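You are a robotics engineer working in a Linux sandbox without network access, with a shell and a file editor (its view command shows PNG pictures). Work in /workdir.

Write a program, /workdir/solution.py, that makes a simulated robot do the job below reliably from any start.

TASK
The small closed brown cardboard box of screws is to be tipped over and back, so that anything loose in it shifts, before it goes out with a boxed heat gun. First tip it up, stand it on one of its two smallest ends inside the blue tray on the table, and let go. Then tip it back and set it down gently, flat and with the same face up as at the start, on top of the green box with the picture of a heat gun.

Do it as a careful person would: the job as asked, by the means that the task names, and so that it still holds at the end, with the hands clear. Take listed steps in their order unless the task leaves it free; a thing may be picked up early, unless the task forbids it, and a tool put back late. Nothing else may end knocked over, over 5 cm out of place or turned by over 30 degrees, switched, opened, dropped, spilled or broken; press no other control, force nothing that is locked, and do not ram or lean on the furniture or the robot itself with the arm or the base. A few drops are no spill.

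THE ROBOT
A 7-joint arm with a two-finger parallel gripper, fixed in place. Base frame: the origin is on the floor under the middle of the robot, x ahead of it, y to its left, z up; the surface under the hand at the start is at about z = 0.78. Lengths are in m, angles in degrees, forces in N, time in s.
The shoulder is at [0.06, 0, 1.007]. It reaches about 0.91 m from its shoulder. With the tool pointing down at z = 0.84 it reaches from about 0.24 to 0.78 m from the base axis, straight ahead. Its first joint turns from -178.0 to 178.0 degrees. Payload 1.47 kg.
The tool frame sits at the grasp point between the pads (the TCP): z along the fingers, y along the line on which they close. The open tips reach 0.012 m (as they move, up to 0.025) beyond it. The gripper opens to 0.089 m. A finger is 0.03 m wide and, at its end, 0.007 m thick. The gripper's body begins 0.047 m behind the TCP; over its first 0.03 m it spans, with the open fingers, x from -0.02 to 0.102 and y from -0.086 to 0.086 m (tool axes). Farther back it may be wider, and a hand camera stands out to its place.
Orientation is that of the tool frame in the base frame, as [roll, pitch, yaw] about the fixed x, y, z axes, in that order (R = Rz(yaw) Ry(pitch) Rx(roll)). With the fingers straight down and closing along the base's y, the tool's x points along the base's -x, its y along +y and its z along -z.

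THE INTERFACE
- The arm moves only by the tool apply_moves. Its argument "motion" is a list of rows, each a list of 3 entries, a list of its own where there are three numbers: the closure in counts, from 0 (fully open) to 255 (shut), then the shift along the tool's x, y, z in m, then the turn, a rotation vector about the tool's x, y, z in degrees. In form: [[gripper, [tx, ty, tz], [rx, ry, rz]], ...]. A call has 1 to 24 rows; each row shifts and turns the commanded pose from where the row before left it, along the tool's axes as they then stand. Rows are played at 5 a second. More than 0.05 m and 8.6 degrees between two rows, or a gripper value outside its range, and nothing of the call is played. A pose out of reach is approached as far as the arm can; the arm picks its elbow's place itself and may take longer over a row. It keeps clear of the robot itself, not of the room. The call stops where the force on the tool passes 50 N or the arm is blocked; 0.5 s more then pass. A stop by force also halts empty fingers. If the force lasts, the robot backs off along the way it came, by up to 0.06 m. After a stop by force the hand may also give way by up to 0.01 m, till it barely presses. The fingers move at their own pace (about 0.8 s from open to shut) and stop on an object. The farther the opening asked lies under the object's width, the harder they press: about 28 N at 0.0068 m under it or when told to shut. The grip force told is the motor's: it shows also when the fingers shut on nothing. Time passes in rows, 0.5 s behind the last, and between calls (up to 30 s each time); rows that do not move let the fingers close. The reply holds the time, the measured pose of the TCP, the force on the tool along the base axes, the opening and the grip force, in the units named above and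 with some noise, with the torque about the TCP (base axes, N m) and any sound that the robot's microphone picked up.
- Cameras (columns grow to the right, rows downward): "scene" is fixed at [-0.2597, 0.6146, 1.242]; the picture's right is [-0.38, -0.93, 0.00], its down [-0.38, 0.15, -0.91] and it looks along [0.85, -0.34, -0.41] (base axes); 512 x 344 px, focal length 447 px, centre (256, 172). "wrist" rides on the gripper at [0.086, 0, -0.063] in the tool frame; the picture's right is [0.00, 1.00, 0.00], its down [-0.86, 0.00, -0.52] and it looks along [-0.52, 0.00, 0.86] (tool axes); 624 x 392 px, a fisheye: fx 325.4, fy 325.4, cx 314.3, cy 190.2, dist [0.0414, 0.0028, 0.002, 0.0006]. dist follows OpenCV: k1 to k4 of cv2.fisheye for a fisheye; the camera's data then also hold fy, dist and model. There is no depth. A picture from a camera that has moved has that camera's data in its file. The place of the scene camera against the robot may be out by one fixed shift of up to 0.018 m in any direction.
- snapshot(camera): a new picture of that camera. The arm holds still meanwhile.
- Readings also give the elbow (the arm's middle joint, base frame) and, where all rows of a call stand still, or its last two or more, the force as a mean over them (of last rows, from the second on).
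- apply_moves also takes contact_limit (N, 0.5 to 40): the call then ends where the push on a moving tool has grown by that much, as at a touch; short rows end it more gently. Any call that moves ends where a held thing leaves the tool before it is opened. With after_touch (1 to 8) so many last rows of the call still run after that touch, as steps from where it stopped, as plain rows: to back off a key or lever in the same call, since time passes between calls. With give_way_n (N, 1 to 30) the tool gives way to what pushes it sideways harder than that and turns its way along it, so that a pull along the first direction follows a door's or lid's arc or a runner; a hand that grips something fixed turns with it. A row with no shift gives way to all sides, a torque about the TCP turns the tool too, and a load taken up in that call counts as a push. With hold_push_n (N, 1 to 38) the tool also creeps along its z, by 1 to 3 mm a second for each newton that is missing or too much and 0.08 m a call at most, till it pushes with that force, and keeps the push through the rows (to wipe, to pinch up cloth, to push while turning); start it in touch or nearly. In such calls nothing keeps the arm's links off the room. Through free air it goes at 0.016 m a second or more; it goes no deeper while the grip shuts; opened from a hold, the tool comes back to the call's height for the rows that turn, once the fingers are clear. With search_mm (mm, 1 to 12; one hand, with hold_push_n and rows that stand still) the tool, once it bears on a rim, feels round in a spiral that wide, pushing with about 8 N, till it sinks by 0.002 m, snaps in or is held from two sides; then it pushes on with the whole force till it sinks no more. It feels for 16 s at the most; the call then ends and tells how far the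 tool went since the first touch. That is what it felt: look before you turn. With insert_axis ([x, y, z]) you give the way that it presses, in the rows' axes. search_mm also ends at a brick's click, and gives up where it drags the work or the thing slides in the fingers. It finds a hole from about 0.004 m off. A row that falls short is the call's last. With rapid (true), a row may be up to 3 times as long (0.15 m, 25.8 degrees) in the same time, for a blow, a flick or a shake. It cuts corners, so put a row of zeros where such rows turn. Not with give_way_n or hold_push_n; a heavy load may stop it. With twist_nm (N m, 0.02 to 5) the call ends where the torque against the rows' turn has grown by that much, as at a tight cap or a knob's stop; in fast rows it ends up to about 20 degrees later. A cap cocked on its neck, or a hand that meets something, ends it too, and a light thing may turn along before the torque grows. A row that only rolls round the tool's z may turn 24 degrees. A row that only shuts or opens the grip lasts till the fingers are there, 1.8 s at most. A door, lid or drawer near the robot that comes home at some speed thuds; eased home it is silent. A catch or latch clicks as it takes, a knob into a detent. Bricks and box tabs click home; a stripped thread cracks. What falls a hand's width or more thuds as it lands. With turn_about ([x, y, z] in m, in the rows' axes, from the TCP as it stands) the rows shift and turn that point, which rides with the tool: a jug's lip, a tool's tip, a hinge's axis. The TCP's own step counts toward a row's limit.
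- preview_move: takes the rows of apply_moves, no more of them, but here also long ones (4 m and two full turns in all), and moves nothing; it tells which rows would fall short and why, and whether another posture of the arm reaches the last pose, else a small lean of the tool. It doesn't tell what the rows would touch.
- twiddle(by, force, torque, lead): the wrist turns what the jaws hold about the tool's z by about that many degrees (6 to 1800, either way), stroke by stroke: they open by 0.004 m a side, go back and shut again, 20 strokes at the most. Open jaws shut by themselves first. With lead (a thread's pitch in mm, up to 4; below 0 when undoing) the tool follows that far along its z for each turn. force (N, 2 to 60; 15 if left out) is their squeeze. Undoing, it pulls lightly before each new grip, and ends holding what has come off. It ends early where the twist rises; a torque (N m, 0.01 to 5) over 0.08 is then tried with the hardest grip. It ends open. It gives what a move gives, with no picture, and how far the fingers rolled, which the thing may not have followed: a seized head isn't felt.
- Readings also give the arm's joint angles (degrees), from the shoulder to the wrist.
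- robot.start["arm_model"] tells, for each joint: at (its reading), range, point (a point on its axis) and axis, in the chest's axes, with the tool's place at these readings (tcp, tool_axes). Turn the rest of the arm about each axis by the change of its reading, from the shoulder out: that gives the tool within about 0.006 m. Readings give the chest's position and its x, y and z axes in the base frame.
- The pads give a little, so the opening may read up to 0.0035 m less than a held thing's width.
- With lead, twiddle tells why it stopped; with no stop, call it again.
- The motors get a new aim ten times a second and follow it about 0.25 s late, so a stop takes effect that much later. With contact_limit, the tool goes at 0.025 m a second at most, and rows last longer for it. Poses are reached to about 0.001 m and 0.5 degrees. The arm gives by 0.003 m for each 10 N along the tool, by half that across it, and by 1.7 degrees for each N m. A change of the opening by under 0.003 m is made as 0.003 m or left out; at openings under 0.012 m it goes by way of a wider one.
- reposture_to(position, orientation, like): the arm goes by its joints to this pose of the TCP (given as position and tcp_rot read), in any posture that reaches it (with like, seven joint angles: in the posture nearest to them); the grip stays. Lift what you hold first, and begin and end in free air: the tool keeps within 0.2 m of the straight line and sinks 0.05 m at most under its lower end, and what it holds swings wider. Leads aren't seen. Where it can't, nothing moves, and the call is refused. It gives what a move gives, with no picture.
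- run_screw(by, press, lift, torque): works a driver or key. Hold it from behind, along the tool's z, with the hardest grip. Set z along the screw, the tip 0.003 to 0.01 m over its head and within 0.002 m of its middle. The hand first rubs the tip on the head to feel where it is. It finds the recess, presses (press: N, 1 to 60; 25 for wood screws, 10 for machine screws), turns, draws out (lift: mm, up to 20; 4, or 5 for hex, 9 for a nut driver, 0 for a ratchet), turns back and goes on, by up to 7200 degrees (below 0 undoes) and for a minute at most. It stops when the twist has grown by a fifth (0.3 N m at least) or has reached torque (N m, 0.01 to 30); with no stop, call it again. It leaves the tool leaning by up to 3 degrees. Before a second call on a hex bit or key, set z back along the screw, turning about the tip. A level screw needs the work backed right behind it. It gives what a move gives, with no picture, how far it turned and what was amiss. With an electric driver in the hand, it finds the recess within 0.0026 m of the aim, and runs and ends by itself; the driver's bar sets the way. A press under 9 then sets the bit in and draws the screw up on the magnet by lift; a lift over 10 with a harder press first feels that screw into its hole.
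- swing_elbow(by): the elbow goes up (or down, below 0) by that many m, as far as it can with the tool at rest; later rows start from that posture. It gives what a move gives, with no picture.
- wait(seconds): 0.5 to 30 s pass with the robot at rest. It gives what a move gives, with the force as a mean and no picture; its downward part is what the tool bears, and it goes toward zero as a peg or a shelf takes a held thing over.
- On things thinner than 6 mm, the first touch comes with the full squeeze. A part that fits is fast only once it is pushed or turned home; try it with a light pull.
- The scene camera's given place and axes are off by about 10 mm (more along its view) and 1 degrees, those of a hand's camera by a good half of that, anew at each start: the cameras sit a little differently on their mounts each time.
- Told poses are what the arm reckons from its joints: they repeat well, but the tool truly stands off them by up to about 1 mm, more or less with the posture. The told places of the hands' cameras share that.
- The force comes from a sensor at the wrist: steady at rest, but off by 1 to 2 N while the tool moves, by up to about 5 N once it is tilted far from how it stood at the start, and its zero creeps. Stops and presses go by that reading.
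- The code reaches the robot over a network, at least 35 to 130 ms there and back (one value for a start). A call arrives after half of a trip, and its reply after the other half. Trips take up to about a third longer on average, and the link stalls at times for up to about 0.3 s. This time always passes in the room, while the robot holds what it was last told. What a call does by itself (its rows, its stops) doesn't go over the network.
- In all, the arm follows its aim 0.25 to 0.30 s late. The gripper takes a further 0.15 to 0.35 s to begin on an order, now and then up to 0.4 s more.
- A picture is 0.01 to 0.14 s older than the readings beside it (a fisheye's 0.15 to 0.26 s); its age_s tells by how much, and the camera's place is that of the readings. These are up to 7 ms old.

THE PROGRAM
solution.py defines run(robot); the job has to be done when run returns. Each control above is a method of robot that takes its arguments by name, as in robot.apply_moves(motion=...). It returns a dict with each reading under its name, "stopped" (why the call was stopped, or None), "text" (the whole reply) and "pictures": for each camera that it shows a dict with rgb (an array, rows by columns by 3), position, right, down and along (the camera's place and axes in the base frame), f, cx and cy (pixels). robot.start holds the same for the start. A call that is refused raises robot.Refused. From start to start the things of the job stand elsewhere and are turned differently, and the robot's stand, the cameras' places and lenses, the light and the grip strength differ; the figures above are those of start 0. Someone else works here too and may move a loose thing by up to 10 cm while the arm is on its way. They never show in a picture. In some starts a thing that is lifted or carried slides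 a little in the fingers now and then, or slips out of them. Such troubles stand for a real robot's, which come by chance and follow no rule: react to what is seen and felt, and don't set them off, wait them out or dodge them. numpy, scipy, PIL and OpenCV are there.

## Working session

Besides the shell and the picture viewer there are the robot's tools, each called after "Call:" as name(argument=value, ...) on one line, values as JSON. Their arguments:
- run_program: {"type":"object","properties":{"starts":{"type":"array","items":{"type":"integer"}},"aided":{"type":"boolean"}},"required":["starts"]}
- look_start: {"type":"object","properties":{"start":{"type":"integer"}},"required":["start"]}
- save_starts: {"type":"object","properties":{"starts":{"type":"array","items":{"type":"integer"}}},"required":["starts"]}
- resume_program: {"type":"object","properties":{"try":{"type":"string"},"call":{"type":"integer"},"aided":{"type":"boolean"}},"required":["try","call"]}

Start 0 reads:
time_s: 0.0
position: [0.4239, 0.3248, 1.0113]
tcp_rot: [180.0, 0.0, 179.9]
contact_force: [0.0, 0.0, 0.0]
ft_torque: [0.0, 0.0, 0.0]
finger_gap: 0.0887
finger_force: 0.0
joint angles: [39.4, 2.0, 2.4, 107.3, -0.1, 70.6, -138.1]
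elbow: [0.1069, 0.041, 1.2981]
chest position: [0.0001, -0.0003, 1.007]
chest axes: [[1.0, 0.0002, 0.0], [-0.0002, 1.0, 0.0], [0.0, 0.0, 1.0]]
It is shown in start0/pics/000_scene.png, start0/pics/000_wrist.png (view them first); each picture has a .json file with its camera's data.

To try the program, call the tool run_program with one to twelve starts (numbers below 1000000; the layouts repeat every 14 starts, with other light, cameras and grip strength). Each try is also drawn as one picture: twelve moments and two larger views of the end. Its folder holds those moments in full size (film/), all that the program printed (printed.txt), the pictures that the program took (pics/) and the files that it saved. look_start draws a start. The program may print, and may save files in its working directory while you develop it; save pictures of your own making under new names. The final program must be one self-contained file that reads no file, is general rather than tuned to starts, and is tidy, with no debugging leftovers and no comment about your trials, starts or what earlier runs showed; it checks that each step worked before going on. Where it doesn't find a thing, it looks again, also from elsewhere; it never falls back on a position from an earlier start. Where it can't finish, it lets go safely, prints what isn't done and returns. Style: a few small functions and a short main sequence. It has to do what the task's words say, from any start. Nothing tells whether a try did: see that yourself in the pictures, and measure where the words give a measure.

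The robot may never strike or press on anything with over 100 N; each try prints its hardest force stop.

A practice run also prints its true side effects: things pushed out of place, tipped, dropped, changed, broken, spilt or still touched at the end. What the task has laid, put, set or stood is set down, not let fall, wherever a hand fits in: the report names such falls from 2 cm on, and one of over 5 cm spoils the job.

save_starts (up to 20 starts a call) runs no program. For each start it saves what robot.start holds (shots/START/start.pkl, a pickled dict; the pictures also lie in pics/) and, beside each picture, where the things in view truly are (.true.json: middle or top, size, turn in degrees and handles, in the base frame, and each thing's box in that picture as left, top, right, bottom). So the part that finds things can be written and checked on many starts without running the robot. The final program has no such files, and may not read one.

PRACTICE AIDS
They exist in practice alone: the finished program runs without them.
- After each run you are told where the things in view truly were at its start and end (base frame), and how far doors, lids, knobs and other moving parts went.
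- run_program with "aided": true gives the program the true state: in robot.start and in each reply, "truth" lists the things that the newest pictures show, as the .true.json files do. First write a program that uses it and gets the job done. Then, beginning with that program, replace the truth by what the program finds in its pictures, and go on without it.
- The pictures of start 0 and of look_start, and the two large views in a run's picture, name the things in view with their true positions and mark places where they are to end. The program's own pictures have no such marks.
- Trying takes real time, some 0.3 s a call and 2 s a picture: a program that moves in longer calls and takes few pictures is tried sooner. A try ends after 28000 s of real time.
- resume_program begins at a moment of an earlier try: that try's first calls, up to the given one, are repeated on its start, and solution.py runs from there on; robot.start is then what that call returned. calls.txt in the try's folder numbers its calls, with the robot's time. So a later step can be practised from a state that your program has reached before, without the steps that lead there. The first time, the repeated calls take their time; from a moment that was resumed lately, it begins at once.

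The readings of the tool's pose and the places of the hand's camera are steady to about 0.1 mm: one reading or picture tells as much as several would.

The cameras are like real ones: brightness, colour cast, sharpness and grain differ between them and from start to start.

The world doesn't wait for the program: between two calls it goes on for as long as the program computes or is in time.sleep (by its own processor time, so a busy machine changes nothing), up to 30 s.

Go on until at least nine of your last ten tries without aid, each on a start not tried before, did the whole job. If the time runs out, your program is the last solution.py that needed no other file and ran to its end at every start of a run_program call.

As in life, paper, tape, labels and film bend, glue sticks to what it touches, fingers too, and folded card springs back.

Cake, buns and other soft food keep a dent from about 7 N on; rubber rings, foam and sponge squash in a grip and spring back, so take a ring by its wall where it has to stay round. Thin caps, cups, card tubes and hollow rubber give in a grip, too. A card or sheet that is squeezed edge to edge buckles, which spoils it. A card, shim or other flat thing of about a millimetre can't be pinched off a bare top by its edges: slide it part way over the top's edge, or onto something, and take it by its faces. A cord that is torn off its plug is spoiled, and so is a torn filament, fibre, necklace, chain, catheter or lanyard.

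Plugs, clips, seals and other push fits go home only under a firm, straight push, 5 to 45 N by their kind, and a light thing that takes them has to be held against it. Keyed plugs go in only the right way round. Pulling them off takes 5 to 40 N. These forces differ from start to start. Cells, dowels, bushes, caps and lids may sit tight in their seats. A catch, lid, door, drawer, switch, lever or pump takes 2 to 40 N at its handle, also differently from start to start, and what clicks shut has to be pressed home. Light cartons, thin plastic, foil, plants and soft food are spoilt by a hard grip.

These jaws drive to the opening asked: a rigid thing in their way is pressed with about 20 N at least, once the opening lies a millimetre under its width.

```bash
cd /workdir; ls -laR . | head -50; cat start0/pics/*.json; nproc; python3 -c "import cv2, scipy, numpy; print(cv2.__version__, scipy.__version__, numpy.__version__)"
```

```text
.:
total 16
drwxr-xr-x  4 agent agent 4096 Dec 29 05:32 .
drwxr-xr-x 22 root  root  4096 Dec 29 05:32 ..
drwxr-xr-x  2 agent agent 4096 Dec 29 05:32 pics
drwxr-xr-x  3 agent agent 4096 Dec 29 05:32 start0

./pics:
total 8
drwxr-xr-x 2 agent agent 4096 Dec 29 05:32 .
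drwxr-xr-x 4 agent agent 4096 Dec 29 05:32 ..

./start0:
total 12
drwxr-xr-x 3 agent agent 4096 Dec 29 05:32 .
drwxr-xr-x 4 agent agent 4096 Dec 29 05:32 ..
drwxr-xr-x 2 agent agent 4096 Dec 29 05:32 pics

./start0/pics:
total 592
drwxr-xr-x 2 agent agent   4096 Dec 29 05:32 .
drwxr-xr-x 3 agent agent   4096 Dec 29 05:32 ..
-rw-r--r-- 1 agent agent    199 Jan  1  1970 000_scene.json
-rw-r--r-- 1 agent agent 266768 Jan  1  1970 000_scene.png
-rw-r--r-- 1 agent agent    267 Jan  1  1970 000_wrist.json
-rw-r--r-- 1 agent agent 318162 Jan  1  1970 000_wrist.png
{"position": [-0.2597, 0.6146, 1.242], "right": [-0.3768, -0.9263, 0.0], "down": [-0.3753, 0.1527, -0.9143], "along": [0.8469, -0.3445, -0.4051], "f": 446.8, "cx": 256.0, "cy": 172.0, "age_s": 0.035}{"position": [0.3391, 0.325, 1.0757], "right": [0.0027, 1.0, 0.0013], "down": [0.8559, -0.003, 0.5172], "along": [0.5172, -0.0003, -0.8559], "f": 325.4, "cx": 314.3, "cy": 190.2, "fy": 325.4, "dist": [0.0414, 0.0028, 0.002, 0.0006], "model": "fisheye", "age_s": 0.21}2
4.12.0 1.16.1 2.3.5
```

View /workdir/start0/pics/000_scene.png

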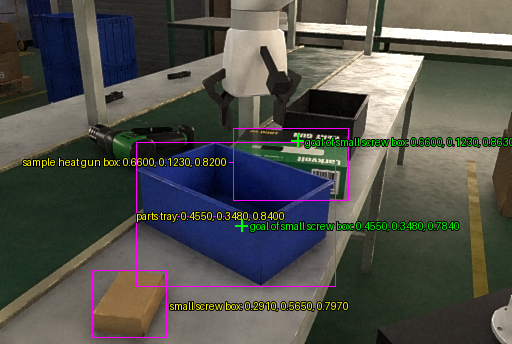

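View /workdir/start0/pics/000_wrist.png

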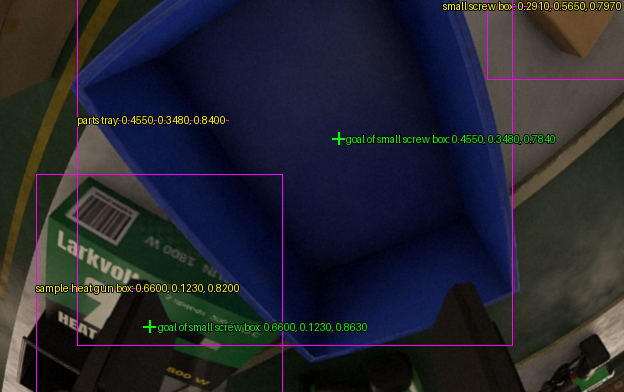

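Call:
save_starts(starts=[0,1,2,3,4,5,6,7,8,9,10,11,12,13,14,15,16,17,18,19])

```text
shots/0: start.pkl, pics/000_scene.true.json, pics/000_wrist.true.json
shots/1: start.pkl, pics/000_scene.true.json, pics/000_wrist.true.json
shots/2: start.pkl, pics/000_scene.true.json, pics/000_wrist.true.json
shots/3: start.pkl, pics/000_scene.true.json, pics/000_wrist.true.json
shots/4: start.pkl, pics/000_scene.true.json, pics/000_wrist.true.json
shots/5: start.pkl, pics/000_scene.true.json, pics/000_wrist.true.json
shots/6: start.pkl, pics/000_scene.true.json, pics/000_wrist.true.json
shots/7: start.pkl, pics/000_scene.true.json, pics/000_wrist.true.json
shots/8: start.pkl, pics/000_scene.true.json, pics/000_wrist.true.json
shots/9: start.pkl, pics/000_scene.true.json, pics/000_wrist.true.json
shots/10: start.pkl, pics/000_scene.true.json, pics/000_wrist.true.json
shots/11: start.pkl, pics/000_scene.true.json, pics/000_wrist.true.json
shots/12: start.pkl, pics/000_scene.true.json, pics/000_wrist.true.json
shots/13: start.pkl, pics/000_scene.true.json, pics/000_wrist.true.json
shots/14: start.pkl, pics/000_scene.true.json, pics/000_wrist.true.json
shots/15: start.pkl, pics/000_scene.true.json, pics/000_wrist.true.json
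shots/16: start.pkl, pics/000_scene.true.json, pics/000_wrist.true.json
shots/17: start.pkl, pics/000_scene.true.json, pics/000_wrist.true.json
shots/18: start.pkl, pics/000_scene.true.json, pics/000_wrist.true.json
shots/19: start.pkl, pics/000_scene.true.json, pics/000_wrist.true.json
```

Call:
look_start(start=1)

```text
time_s: 0.0
position: [0.1647, 0.3283, 1.02]
tcp_rot: [180.0, 0.0, -180.0]
contact_force: [0.0, 0.0, 0.0]
ft_torque: [0.0, 0.0, 0.0]
finger_gap: 0.0887
finger_force: 0.0
joint angles: [73.2, -26.1, -0.7, 133.1, -0.3, 72.9, -107.4]
elbow: [0.0369, -0.0781, 1.2929]
chest position: [0.0, 0.0001, 1.0069]
chest axes: [[1.0, 0.0002, 0.0], [-0.0002, 1.0, 0.0], [0.0, 0.0, 1.0]]
pictures: runs/002_start1/pics/000_scene.png, runs/002_start1/pics/000_wrist.png
```

```bash
cd /workdir; ls . shots/0 shots/0/pics; cat shots/0/pics/*.true.json; python3 -c "
import pickle
d=pickle.load(open('shots/0/start.pkl','rb'))
for k,v in d.items():
    if k!='pictures': print(k, v)
for k,v in d['pictures'].items(): print(k,{a:(b if a!='rgb' else b.shape) for a,b in v.items()})
"
```

```text
.:
pics
runs
shots
start0

shots/0:
pics
start.pkl

shots/0/pics:
000_scene.json
000_scene.png
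000_scene.true.json
000_wrist.json
000_wrist.png
000_wrist.true.json
{"time_s": 0.0, "things": [{"name": "small screw box", "centre": [0.291, 0.565, 0.797], "size": [0.07, 0.1, 0.035], "yaw": 61.0, "tilt": 0, "foot_top_z": [0.78, 0.815], "box": [92, 270, 166, 337]}, {"name": "parts tray", "top": [0.455, 0.348, 0.784], "size": [0.288, 0.188], "yaw": -152.0}, {"name": "sample heat gun box", "centre": [0.66, 0.123, 0.82], "size": [0.27, 0.22, 0.08], "yaw": 56.0, "tilt": 0, "foot_top_z": [0.78, 0.86], "box": [233, 128, 348, 200]}, {"name": "parts tray", "centre": [0.455, 0.348, 0.84], "size": [0.3, 0.2, 0.12], "yaw": -152.0, "tilt": 0, "foot_top_z": [0.78, 0.9], "box": [136, 142, 335, 286]}]}{"time_s": 0.0, "things": [{"name": "small screw box", "centre": [0.291, 0.565, 0.797], "size": [0.07, 0.1, 0.035], "yaw": 61.0, "tilt": 0, "foot_top_z": [0.78, 0.815], "box": [487, -111, 658, 79]}, {"name": "parts tray", "top": [0.455, 0.348, 0.784], "size": [0.288, 0.188], "yaw": -152.0}, {"name": "sample heat gun box", "centre": [0.66, 0.123, 0.82], "size": [0.27, 0.22, 0.08], "yaw": 56.0, "tilt": 0, "foot_top_z": [0.78, 0.86], "box": [36, 174, 282, 397]}, {"name": "parts tray", "centre": [0.455, 0.348, 0.84], "size": [0.3, 0.2, 0.12], "yaw": -152.0, "tilt": 0, "foot_top_z": [0.78, 0.9], "box": [77, -110, 512, 345]}]}stopped None
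text time_s: 0.0
position: [0.4239, 0.3248, 1.0113]
tcp_rot: [180.0, 0.0, 179.9]
contact_force: [0.0, 0.0, 0.0]
ft_torque: [0.0, 0.0, 0.0]
finger_gap: 0.0887
finger_force: 0.0
joint angles: [39.4, 2.0, 2.4, 107.3, -0.1, 70.6, -138.1]
elbow: [0.1069, 0.041, 1.2981]
chest position: [0.0001, -0.0003, 1.007]
chest axes: [[1.0, 0.0002, 0.0], [-0.0002, 1.0, 0.0], [0.0, 0.0, 1.0]]
time_s 0.0
position [0.4239, 0.3248, 1.0113]
tcp_rot [180.0, 0.0, 179.9]
contact_force [0.0, 0.0, 0.0]
ft_torque [0.0, 0.0, 0.0]
finger_gap 0.0887
finger_force 0.0
joint angles [39.4, 2.0, 2.4, 107.3, -0.1, 70.6, -138.1]
elbow [0.1069, 0.041, 1.2981]
chest position [0.0001, -0.0003, 1.007]
chest axes [[1.0, 0.0002, 0.0], [-0.0002, 1.0, 0.0], [0.0, 0.0, 1.0]]
arm_model {'at': [39.35, 2.0, 2.43, 107.32, -0.08, 70.63, -138.1], 'range': [[-175.0, 175.0], [-116.0, 118.0], [-175.0, 175.0], [-3.0, 181.0], [-175.0, 175.0], [-95.0, 178.0], [-175.0, 175.0]], 'point': [[0.06, 0.0, 0.0], [0.06, 0.0, 0.0], [0.0679, 0.0065, 0.2928], [0.107, 0.0415, 0.291], [0.3671, 0.2739, 0.2508], [0.3671, 0.2739, 0.2508], [0.4238, 0.3247, 0.1539]], 'axis': [[0.0, 0.0, 1.0], [-0.6341, 0.7733, 0.0], [0.027, 0.0222, 0.9994], [-0.6663, 0.7457, 0.0015], [0.7034, 0.6291, -0.3308], [-0.6666, 0.7454, 0.0002], [0.0005, 0.0007, -1.0]], 'slides': [False, False, False, False, False, False, False], 'tcp': [0.4239, 0.3248, 0.0041], 'tool_axes': [[-1.0, 0.0016, -0.0005], [0.0016, 1.0, 0.0007], [0.0005, 0.0007, -1.0]]}
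scene {'position': array([-0.2597,  0.6146,  1.242 ]), 'right': array([-0.3768, -0.9263,  0.    ]), 'down': array([-0.3753,  0.1527, -0.9143]), 'along': array([ 0.8469, -0.3445, -0.4051]), 'f': 446.8, 'cx': 256.0, 'cy': 172.0, 'age_s': 0.035, 'rgb': (344, 512, 3)}
wrist {'position': array([0.3391, 0.325 , 1.0757]), 'right': array([0.0027, 1.    , 0.0013]), 'down': array([ 0.8559, -0.003 ,  0.5172]), 'along': array([ 5.172e-01, -3.000e-04, -8.559e-01]), 'f': 325.4, 'cx': 314.3, 'cy': 190.2, 'fy': 325.4, 'dist': array([0.0414, 0.0028, 0.002 , 0.0006]), 'model': 'fisheye', 'age_s': 0.21, 'rgb': (392, 624, 3)}
```

View /workdir/runs/002_start1/pics/000_scene.png

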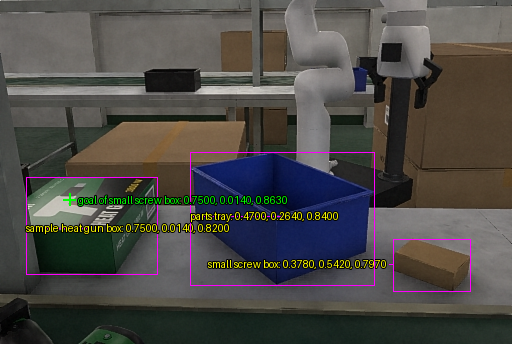

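```bash
cd /workdir; mkdir -p dev; cat > dev/sheet.py <<'E'
import pickle, json, numpy as np, cv2, sys
for cam in ['scene','wrist']:
    ims=[]
    for s in range(20):
        d=pickle.load(open(f'shots/{s}/start.pkl','rb'))
        im=d['pictures'][cam]['rgb'][:,:,::-1].copy()
        im=cv2.resize(im,(480,320))
        cv2.putText(im,str(s),(5,20),0,0.7,(0,255,255),2)
        ims.append(im)
    cv2.imwrite(f'dev/sheet_{cam}.png',np.vstack([np.hstack(ims[i:i+4]) for i in range(0,20,4)]))
for s in range(20):
    d=pickle.load(open(f'shots/{s}/start.pkl','rb'))
    th={}
    for cam in ['scene','wrist']:
        for t in json.load(open(f'shots/{s}/pics/000_{cam}.true.json'))['things']:
            if 'centre' in t: th[t['name']]=t
    p=d['pictures']['scene']
    print(s,d['position'],d['chest position'],'cam',p['position'],p['f'],p['rgb'].shape, d['pictures']['wrist']['f'])
    for n,t in sorted(th.items()): print('    ',n,t['centre'],t['size'],t['yaw'],'r=%.3f'%np.hypot(t['centre'][0]-.06,t['centre'][1]))
E
python3 dev/sheet.py
```

```text
0 [0.4239, 0.3248, 1.0113] [0.0001, -0.0003, 1.007] cam [-0.2597  0.6146  1.242 ] 446.8 (344, 512, 3) 325.4
     parts tray [0.455, 0.348, 0.84] [0.3, 0.2, 0.12] -152.0 r=0.526
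     sample heat gun box [0.66, 0.123, 0.82] [0.27, 0.22, 0.08] 56.0 r=0.612
     small screw box [0.291, 0.565, 0.797] [0.07, 0.1, 0.035] 61.0 r=0.610
1 [0.1647, 0.3283, 1.02] [0.0, 0.0001, 1.0069] cam [1.0426 0.8669 1.1795] 461.8 (344, 512, 3) 325.4
     parts tray [0.47, 0.264, 0.84] [0.3, 0.2, 0.12] -99.0 r=0.488
     sample heat gun box [0.75, 0.014, 0.82] [0.27, 0.22, 0.08] -135.0 r=0.690
     small screw box [0.378, 0.542, 0.797] [0.07, 0.1, 0.035] 6.0 r=0.628
2 [0.4522, 0.281, 1.0458] [-0.0001, -0.0, 1.007] cam [ 0.8074 -0.5098  1.3015] 406.5 (344, 512, 3) 325.4
     parts tray [0.442, 0.203, 0.84] [0.3, 0.2, 0.12] 60.0 r=0.433
     sample heat gun box [0.605, -0.01, 0.82] [0.27, 0.22, 0.08] 43.0 r=0.545
     small screw box [0.211, 0.414, 0.797] [0.07, 0.1, 0.035] -77.0 r=0.441
3 [0.1738, 0.4136, 1.0261] [0.0, -0.0002, 1.0071] cam [ 0.5749 -0.4528  1.2812] 472.6 (344, 512, 3) 325.4
     parts tray [0.481, 0.39, 0.84] [0.3, 0.2, 0.12] 22.0 r=0.574
     sample heat gun box [0.695, 0.2, 0.82] [0.27, 0.22, 0.08] -135.0 r=0.666
     small screw box [0.246, 0.533, 0.797] [0.07, 0.1, 0.035] 57.0 r=0.565
4 [0.4373, 0.2284, 1.0082] [0.0001, -0.0, 1.007] cam [-0.257  0.815  1.185] 420.2 (344, 512, 3) 325.4
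     parts tray [0.761, 0.003, 0.84] [0.3, 0.2, 0.12] -43.0 r=0.701
     sample heat gun box [0.549, 0.215, 0.82] [0.27, 0.22, 0.08] -135.0 r=0.534
     small screw box [0.133, 0.561, 0.797] [0.07, 0.1, 0.035] -37.0 r=0.566
5 [0.3776, 0.1037, 1.0683] [0.0001, 0.0002, 1.0067] cam [-0.2321  0.6986  1.274 ] 400.4 (344, 512, 3) 325.4
     parts tray [0.395, 0.26, 0.84] [0.3, 0.2, 0.12] -97.0 r=0.424
     sample heat gun box [0.675, -0.009, 0.82] [0.27, 0.22, 0.08] -140.0 r=0.615
     small screw box [0.207, 0.47, 0.797] [0.07, 0.1, 0.035] 178.0 r=0.492
6 [-0.0494, 0.4236, 1.0805] [0.0, 0.0001, 1.007] cam [-0.1448  1.0377  1.2717] 375.7 (344, 512, 3) 325.4
     sample heat gun box [0.529, 0.306, 0.82] [0.27, 0.22, 0.08] -135.0 r=0.560
     small screw box [0.126, 0.694, 0.797] [0.07, 0.1, 0.035] -135.0 r=0.697
7 [-0.0231, 0.4314, 1.095] [-0.0, -0.0001, 1.0071] cam [-0.5249  0.4753  1.1117] 472.6 (344, 512, 3) 325.4
     parts tray [0.228, 0.414, 0.84] [0.3, 0.2, 0.12] -107.0 r=0.447
     sample heat gun box [0.491, 0.202, 0.82] [0.27, 0.22, 0.08] -135.0 r=0.476
     small screw box [0.088, 0.591, 0.797] [0.07, 0.1, 0.035] -135.0 r=0.592
8 [0.1093, 0.4642, 1.0619] [-0.0, 0.0, 1.007] cam [ 0.6663 -0.8617  1.2917] 472.6 (344, 512, 3) 325.4
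     parts tray [0.416, 0.327, 0.84] [0.3, 0.2, 0.12] -39.0 r=0.483
     sample heat gun box [0.562, 0.067, 0.82] [0.27, 0.22, 0.08] -135.0 r=0.506
     small screw box [0.144, 0.499, 0.797] [0.07, 0.1, 0.035] -71.0 r=0.506
9 [0.1731, 0.4609, 1.0986] [0.0001, 0.0001, 1.007] cam [ 0.847  -0.515   1.2558] 465.4 (344, 512, 3) 325.4
     sample heat gun box [0.692, 0.072, 0.82] [0.27, 0.22, 0.08] -135.0 r=0.636
     small screw box [0.228, 0.438, 0.797] [0.07, 0.1, 0.035] -137.0 r=0.469
10 [0.1256, 0.4083, 1.1037] [-0.0001, -0.0001, 1.0072] cam [0.5472 1.066  1.0901] 472.6 (344, 512, 3) 325.4
     parts tray [0.433, 0.248, 0.84] [0.3, 0.2, 0.12] -137.0 r=0.448
     sample heat gun box [0.693, 0.035, 0.82] [0.27, 0.22, 0.08] 48.0 r=0.634
     small screw box [0.38, 0.548, 0.797] [0.07, 0.1, 0.035] 73.0 r=0.635
11 [-0.0199, 0.5235, 1.0667] [-0.0, -0.0001, 1.0071] cam [0.4111 1.2241 1.0705] 472.6 (344, 512, 3) 325.4Traceback (most recent call last):
  File "/workdir/dev/sheet.py", line 19, in <module>
    for n,t in sorted(th.items()): print('    ',n,t['centre'],t['size'],t['yaw'],'r=%.3f'%np.hypot(t['centre'][0]-.06,t['centre'][1]))
                                                              ~^^^^^^^^
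KeyError: 'size'
```

View /workdir/dev/sheet_scene.png

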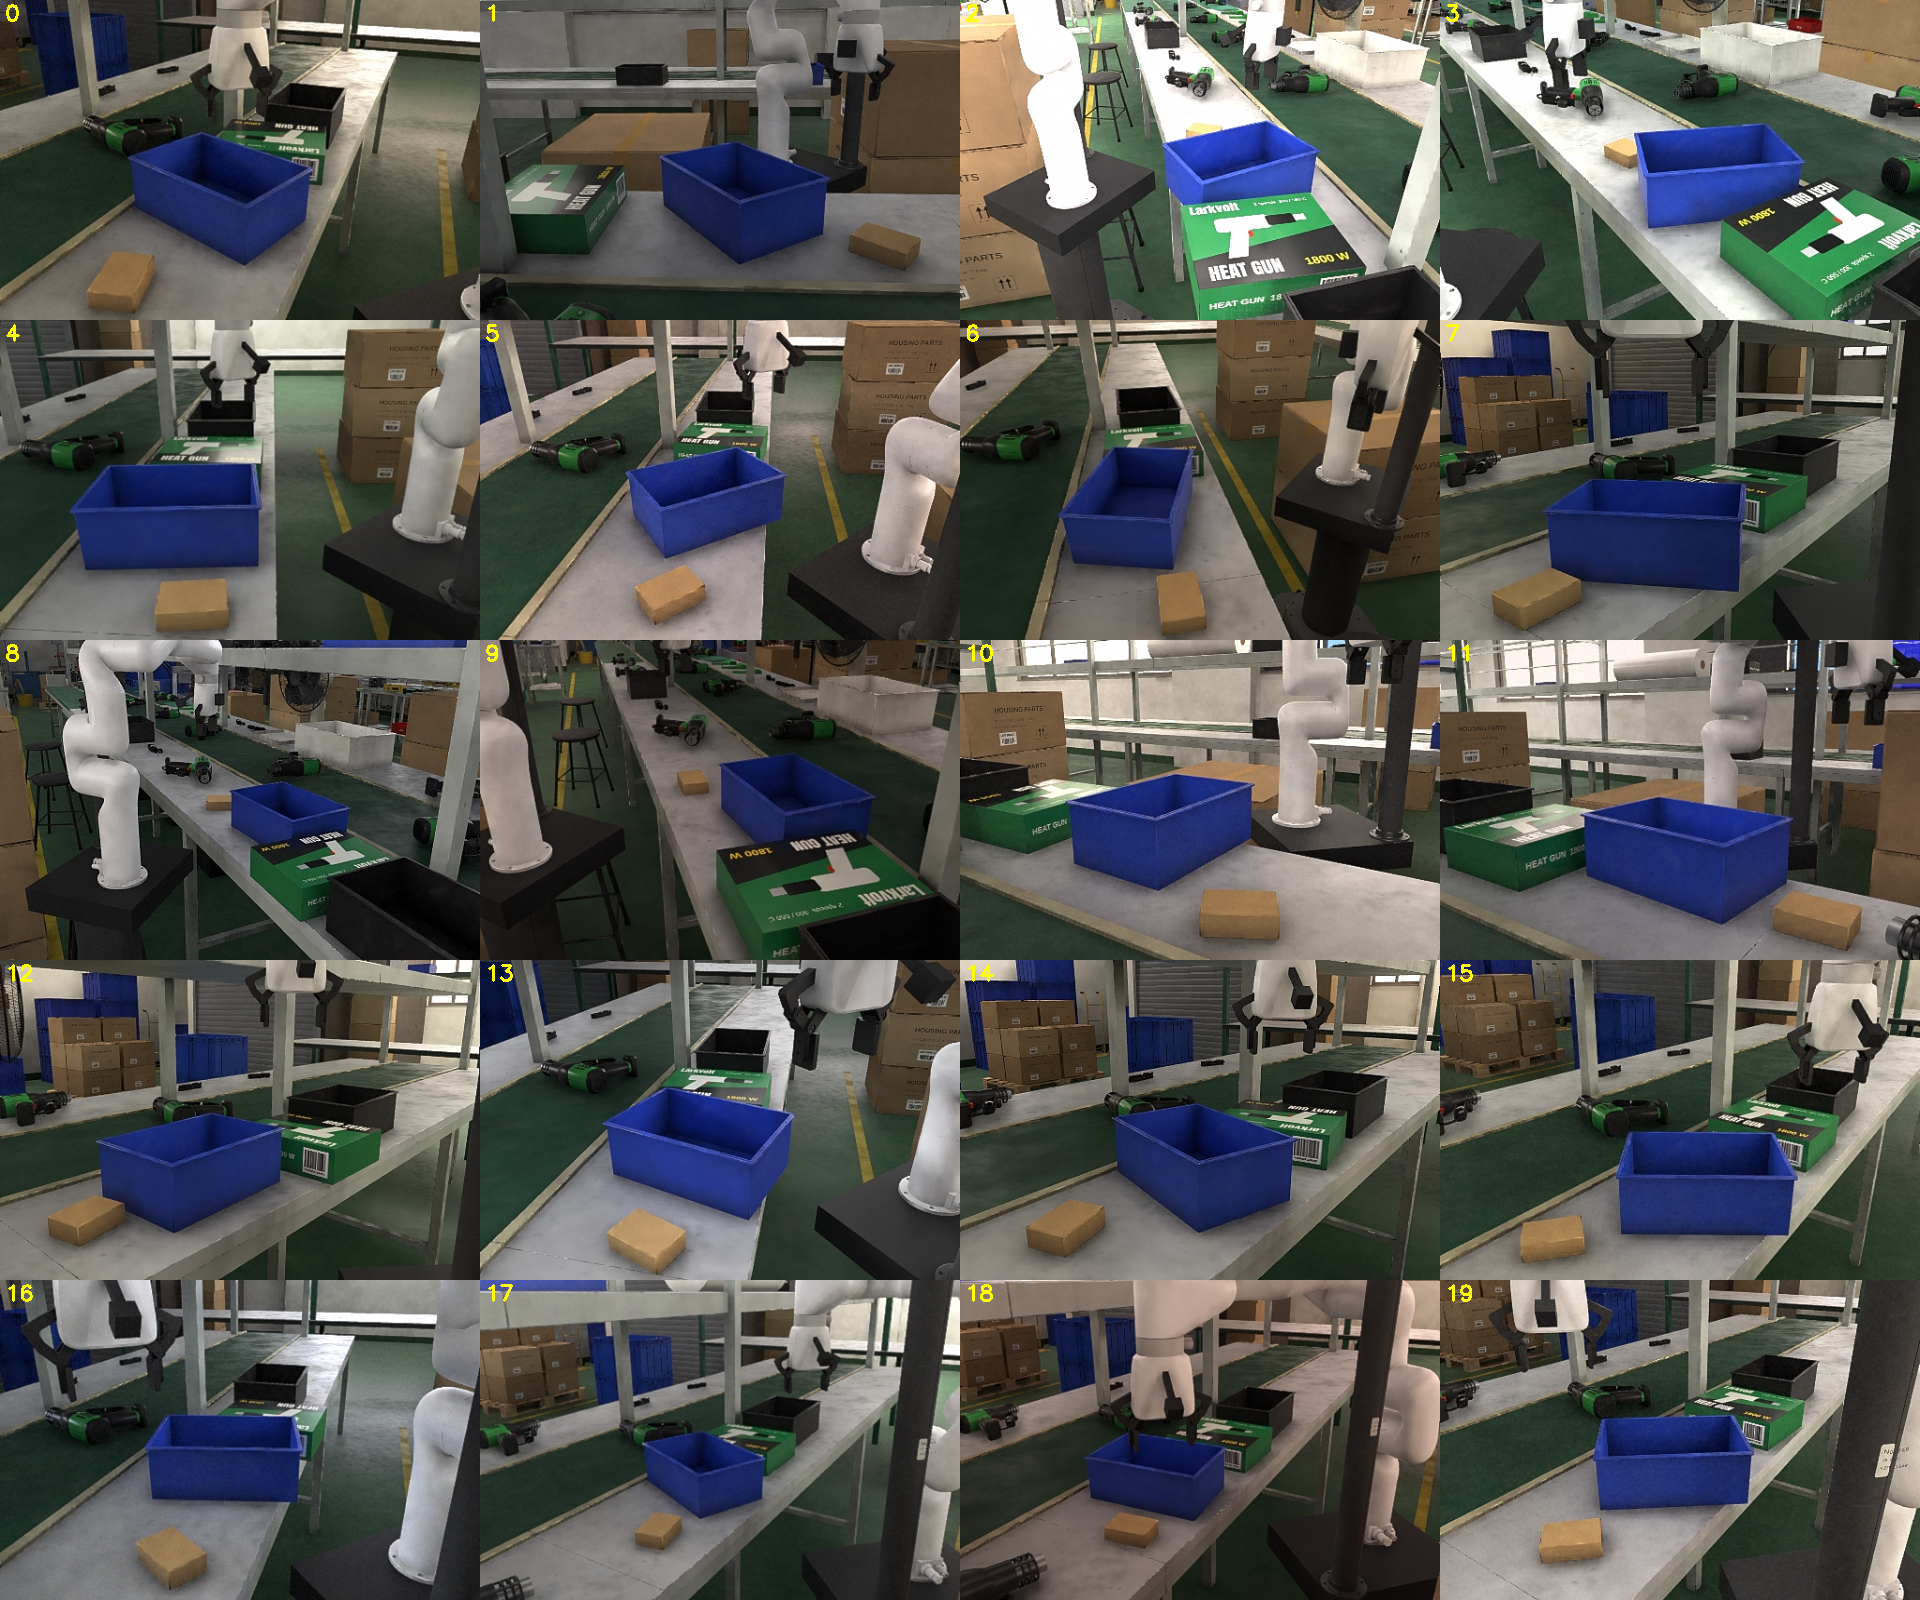

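View /workdir/dev/sheet_wrist.png

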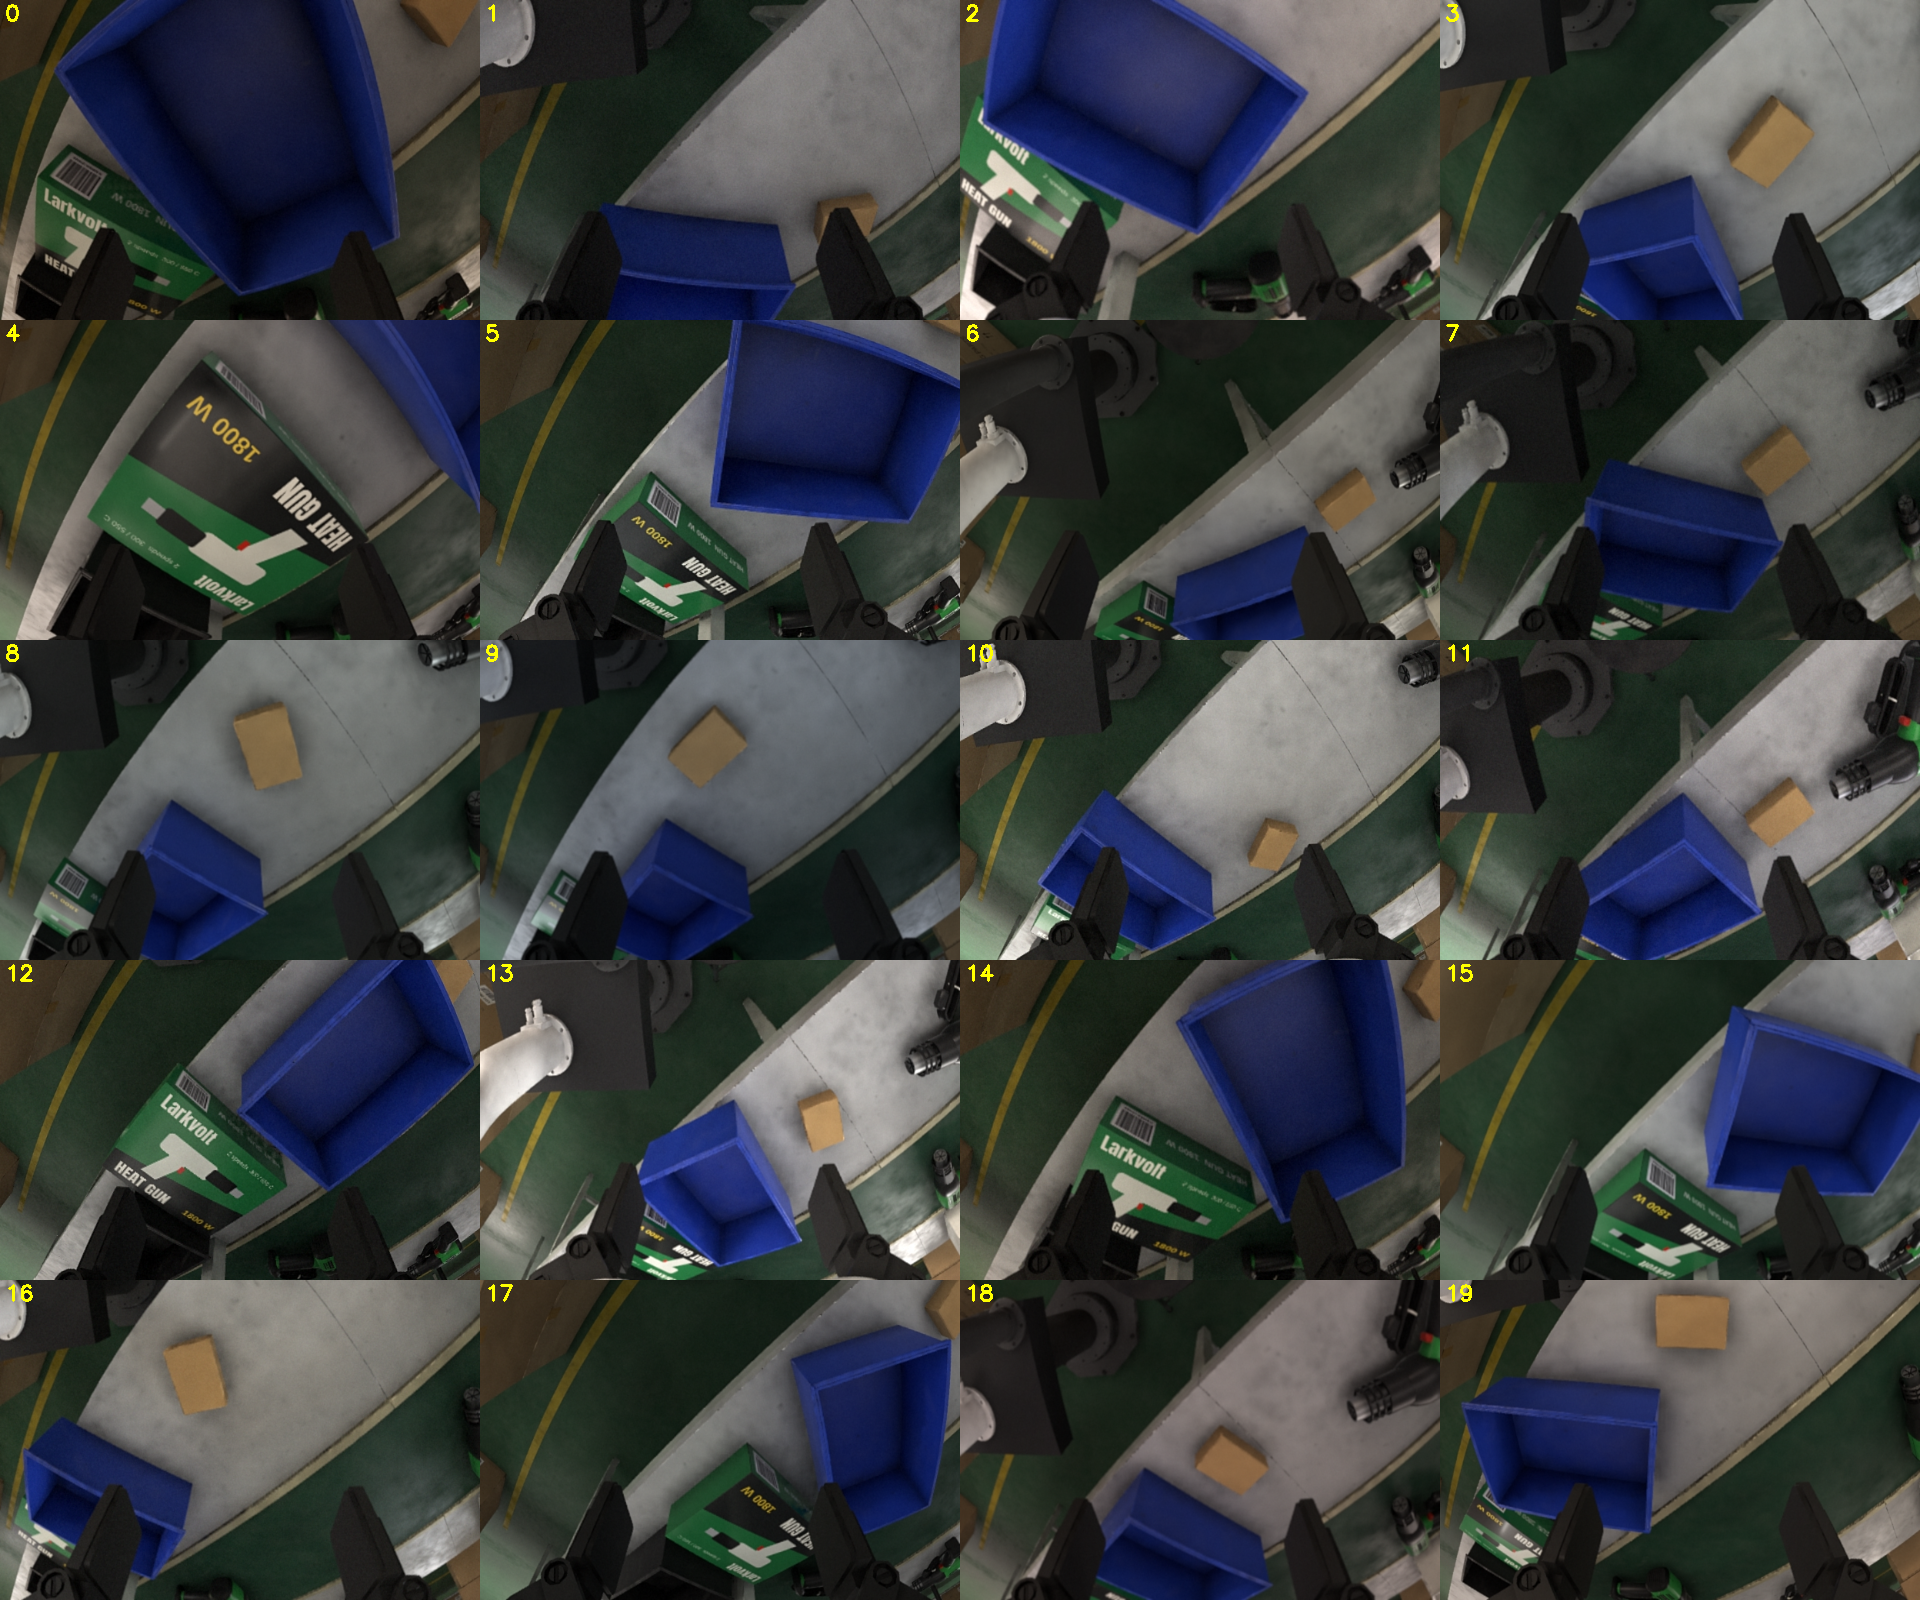

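```bash
cd /workdir; cat > dev/list.py <<'E'
import pickle, json, numpy as np, sys, glob
for s in sorted(int(p.split('/')[1]) for p in glob.glob('shots/*')):
    d=pickle.load(open(f'shots/{s}/start.pkl','rb'))
    th=[]
    for cam in ['scene','wrist']:
        for t in json.load(open(f'shots/{s}/pics/000_{cam}.true.json'))['things']:
            t.pop('box',None)
            if t not in th: th.append(t)
    print(s,d['position'],d['pictures']['scene']['position'])
    for t in th:
        if 'top' in t: continue
        print('    ',t['name'],t.get('centre'),t.get('size'),t.get('yaw'), {k:v for k,v in t.items() if k not in('name','centre','size','yaw','tilt','foot_top_z')})
E
python3 dev/list.py
```

```text
0 [0.4239, 0.3248, 1.0113] [-0.2597  0.6146  1.242 ]
     small screw box [0.291, 0.565, 0.797] [0.07, 0.1, 0.035] 61.0 {}
     sample heat gun box [0.66, 0.123, 0.82] [0.27, 0.22, 0.08] 56.0 {}
     parts tray [0.455, 0.348, 0.84] [0.3, 0.2, 0.12] -152.0 {}
1 [0.1647, 0.3283, 1.02] [1.0426 0.8669 1.1795]
     small screw box [0.378, 0.542, 0.797] [0.07, 0.1, 0.035] 6.0 {}
     sample heat gun box [0.75, 0.014, 0.82] [0.27, 0.22, 0.08] -135.0 {}
     parts tray [0.47, 0.264, 0.84] [0.3, 0.2, 0.12] -99.0 {}
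2 [0.4522, 0.281, 1.0458] [ 0.8074 -0.5098  1.3015]
     small screw box [0.211, 0.414, 0.797] [0.07, 0.1, 0.035] -77.0 {}
     sample heat gun box [0.605, -0.01, 0.82] [0.27, 0.22, 0.08] 43.0 {}
     parts tray [0.442, 0.203, 0.84] [0.3, 0.2, 0.12] 60.0 {}
3 [0.1738, 0.4136, 1.0261] [ 0.5749 -0.4528  1.2812]
     small screw box [0.246, 0.533, 0.797] [0.07, 0.1, 0.035] 57.0 {}
     sample heat gun box [0.695, 0.2, 0.82] [0.27, 0.22, 0.08] -135.0 {}
     parts tray [0.481, 0.39, 0.84] [0.3, 0.2, 0.12] 22.0 {}
4 [0.4373, 0.2284, 1.0082] [-0.257  0.815  1.185]
     small screw box [0.133, 0.561, 0.797] [0.07, 0.1, 0.035] -37.0 {}
     sample heat gun box [0.549, 0.215, 0.82] [0.27, 0.22, 0.08] -135.0 {}
     parts tray [0.327, 0.463, 0.84] [0.3, 0.2, 0.12] -129.0 {}
     parts tray [0.761, 0.003, 0.84] [0.3, 0.2, 0.12] -43.0 {}
5 [0.3776, 0.1037, 1.0683] [-0.2321  0.6986  1.274 ]
     small screw box [0.207, 0.47, 0.797] [0.07, 0.1, 0.035] 178.0 {}
     sample heat gun box [0.675, -0.009, 0.82] [0.27, 0.22, 0.08] -140.0 {}
     parts tray [0.395, 0.26, 0.84] [0.3, 0.2, 0.12] -97.0 {}
6 [-0.0494, 0.4236, 1.0805] [-0.1448  1.0377  1.2717]
     small screw box [0.126, 0.694, 0.797] [0.07, 0.1, 0.035] -135.0 {}
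     sample heat gun box [0.529, 0.306, 0.82] [0.27, 0.22, 0.08] -135.0 {}
7 [-0.0231, 0.4314, 1.095] [-0.5249  0.4753  1.1117]
     small screw box [0.088, 0.591, 0.797] [0.07, 0.1, 0.035] -135.0 {}
     sample heat gun box [0.491, 0.202, 0.82] [0.27, 0.22, 0.08] -135.0 {}
     parts tray [0.228, 0.414, 0.84] [0.3, 0.2, 0.12] -107.0 {}
8 [0.1093, 0.4642, 1.0619] [ 0.6663 -0.8617  1.2917]
     small screw box [0.144, 0.499, 0.797] [0.07, 0.1, 0.035] -71.0 {}
     sample heat gun box [0.562, 0.067, 0.82] [0.27, 0.22, 0.08] -135.0 {}
     parts tray [0.416, 0.327, 0.84] [0.3, 0.2, 0.12] -39.0 {}
9 [0.1731, 0.4609, 1.0986] [ 0.847  -0.515   1.2558]
     small screw box [0.228, 0.438, 0.797] [0.07, 0.1, 0.035] -137.0 {}
     sample heat gun box [0.692, 0.072, 0.82] [0.27, 0.22, 0.08] -135.0 {}
10 [0.1256, 0.4083, 1.1037] [0.5472 1.066  1.0901]
     small screw box [0.38, 0.548, 0.797] [0.07, 0.1, 0.035] 73.0 {}
     sample heat gun box [0.693, 0.035, 0.82] [0.27, 0.22, 0.08] 48.0 {}
     parts tray [0.433, 0.248, 0.84] [0.3, 0.2, 0.12] -137.0 {}
11 [-0.0199, 0.5235, 1.0667] [0.4111 1.2241 1.0705]
     small screw box [0.125, 0.695, 0.797] [0.07, 0.1, 0.035] -135.0 {}
     sample heat gun box [0.528, 0.306, 0.82] [0.27, 0.22, 0.08] -135.0 {}
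     parts tray [0.265, 0.477, 0.84] [0.3, 0.2, 0.12] -51.0 {}
     heat gun switch [-0.052, 0.893, 0.816] None None {'handles': [[-0.052, 0.891, 0.816]], 'moves': 'slides', 'axis': [-1.0, -0.03, 0.0], 'now': 0.0, 'shut_open': [0.0, 0.016]}
12 [0.3612, 0.2657, 1.1174] [-0.4416  0.4239  1.1274]
     small screw box [0.239, 0.615, 0.797] [0.07, 0.1, 0.035] 57.0 {}
     sample heat gun box [0.578, 0.177, 0.82] [0.27, 0.22, 0.08] 44.0 {}
     parts tray [0.392, 0.443, 0.84] [0.3, 0.2, 0.12] -44.0 {}
13 [0.0415, 0.3649, 1.1086] [-0.2643  0.7327  1.2439]
     small screw box [0.196, 0.554, 0.797] [0.07, 0.1, 0.035] -66.0 {}
     sample heat gun box [0.568, 0.196, 0.82] [0.27, 0.22, 0.08] -135.0 {}
     parts tray [0.341, 0.371, 0.84] [0.3, 0.2, 0.12] -151.0 {}
14 [0.4128, 0.2089, 1.0529] [-0.349   0.4339  1.1435]
     small screw box [0.291, 0.565, 0.797] [0.07, 0.1, 0.035] 61.0 {}
     sample heat gun box [0.66, 0.123, 0.82] [0.27, 0.22, 0.08] 56.0 {}
     parts tray [0.455, 0.348, 0.84] [0.3, 0.2, 0.12] -152.0 {}
15 [0.3862, 0.0656, 1.0654] [-0.2975  0.4543  1.2378]
     small screw box [0.378, 0.542, 0.797] [0.07, 0.1, 0.035] 6.0 {}
     sample heat gun box [0.75, 0.014, 0.82] [0.27, 0.22, 0.08] -135.0 {}
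     parts tray [0.47, 0.264, 0.84] [0.3, 0.2, 0.12] -99.0 {}
16 [0.1691, 0.4796, 1.0962] [-0.3229  0.5691  1.215 ]
     small screw box [0.211, 0.414, 0.797] [0.07, 0.1, 0.035] -77.0 {}
     sample heat gun box [0.605, -0.01, 0.82] [0.27, 0.22, 0.08] 43.0 {}
17 [0.3668, 0.1365, 1.0862] [-0.6465  0.6028  1.3034]
     small screw box [0.246, 0.533, 0.797] [0.07, 0.1, 0.035] 57.0 {}
     sample heat gun box [0.695, 0.2, 0.82] [0.27, 0.22, 0.08] -135.0 {}
     parts tray [0.481, 0.39, 0.84] [0.3, 0.2, 0.12] 22.0 {}
18 [-0.0239, 0.5134, 1.0637] [-0.7377  0.6576  1.3287]
     small screw box [0.133, 0.561, 0.797] [0.07, 0.1, 0.035] -37.0 {}
     sample heat gun box [0.549, 0.215, 0.82] [0.27, 0.22, 0.08] -135.0 {}
     heat gun switch [-0.087, 0.858, 0.816] None None {'handles': [[-0.087, 0.856, 0.816]], 'moves': 'slides', 'axis': [-1.0, -0.03, 0.0], 'now': 0.0, 'shut_open': [0.0, 0.016]}
     parts tray [0.327, 0.463, 0.84] [0.3, 0.2, 0.12] -129.0 {}
     heat gun [-0.082, 0.826, 0.816] [0.252, 0.211, 0.072] -65.0 {}
19 [0.2463, 0.461, 1.1029] [-0.3875  0.4126  1.2524]
     small screw box [0.207, 0.47, 0.797] [0.07, 0.1, 0.035] 178.0 {}
     sample heat gun box [0.675, -0.009, 0.82] [0.27, 0.22, 0.08] -140.0 {}
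     parts tray [0.395, 0.26, 0.84] [0.3, 0.2, 0.12] -97.0 {}
```

```bash
cd /workdir; python3 -c "
import cv2,numpy as np
ims=[cv2.resize(cv2.imread(f'shots/{s}/pics/000_scene.png'),None,fx=1.75,fy=1.75,interpolation=cv2.INTER_CUBIC) for s in (18,8,17,12)]
ims=[(255*(i/255.)**0.75).astype(np.uint8) for i in ims]
cv2.imwrite('dev/v.png',np.vstack([np.hstack(ims[:2]),np.hstack(ims[2:])]))"
```

```text
(no output)
```

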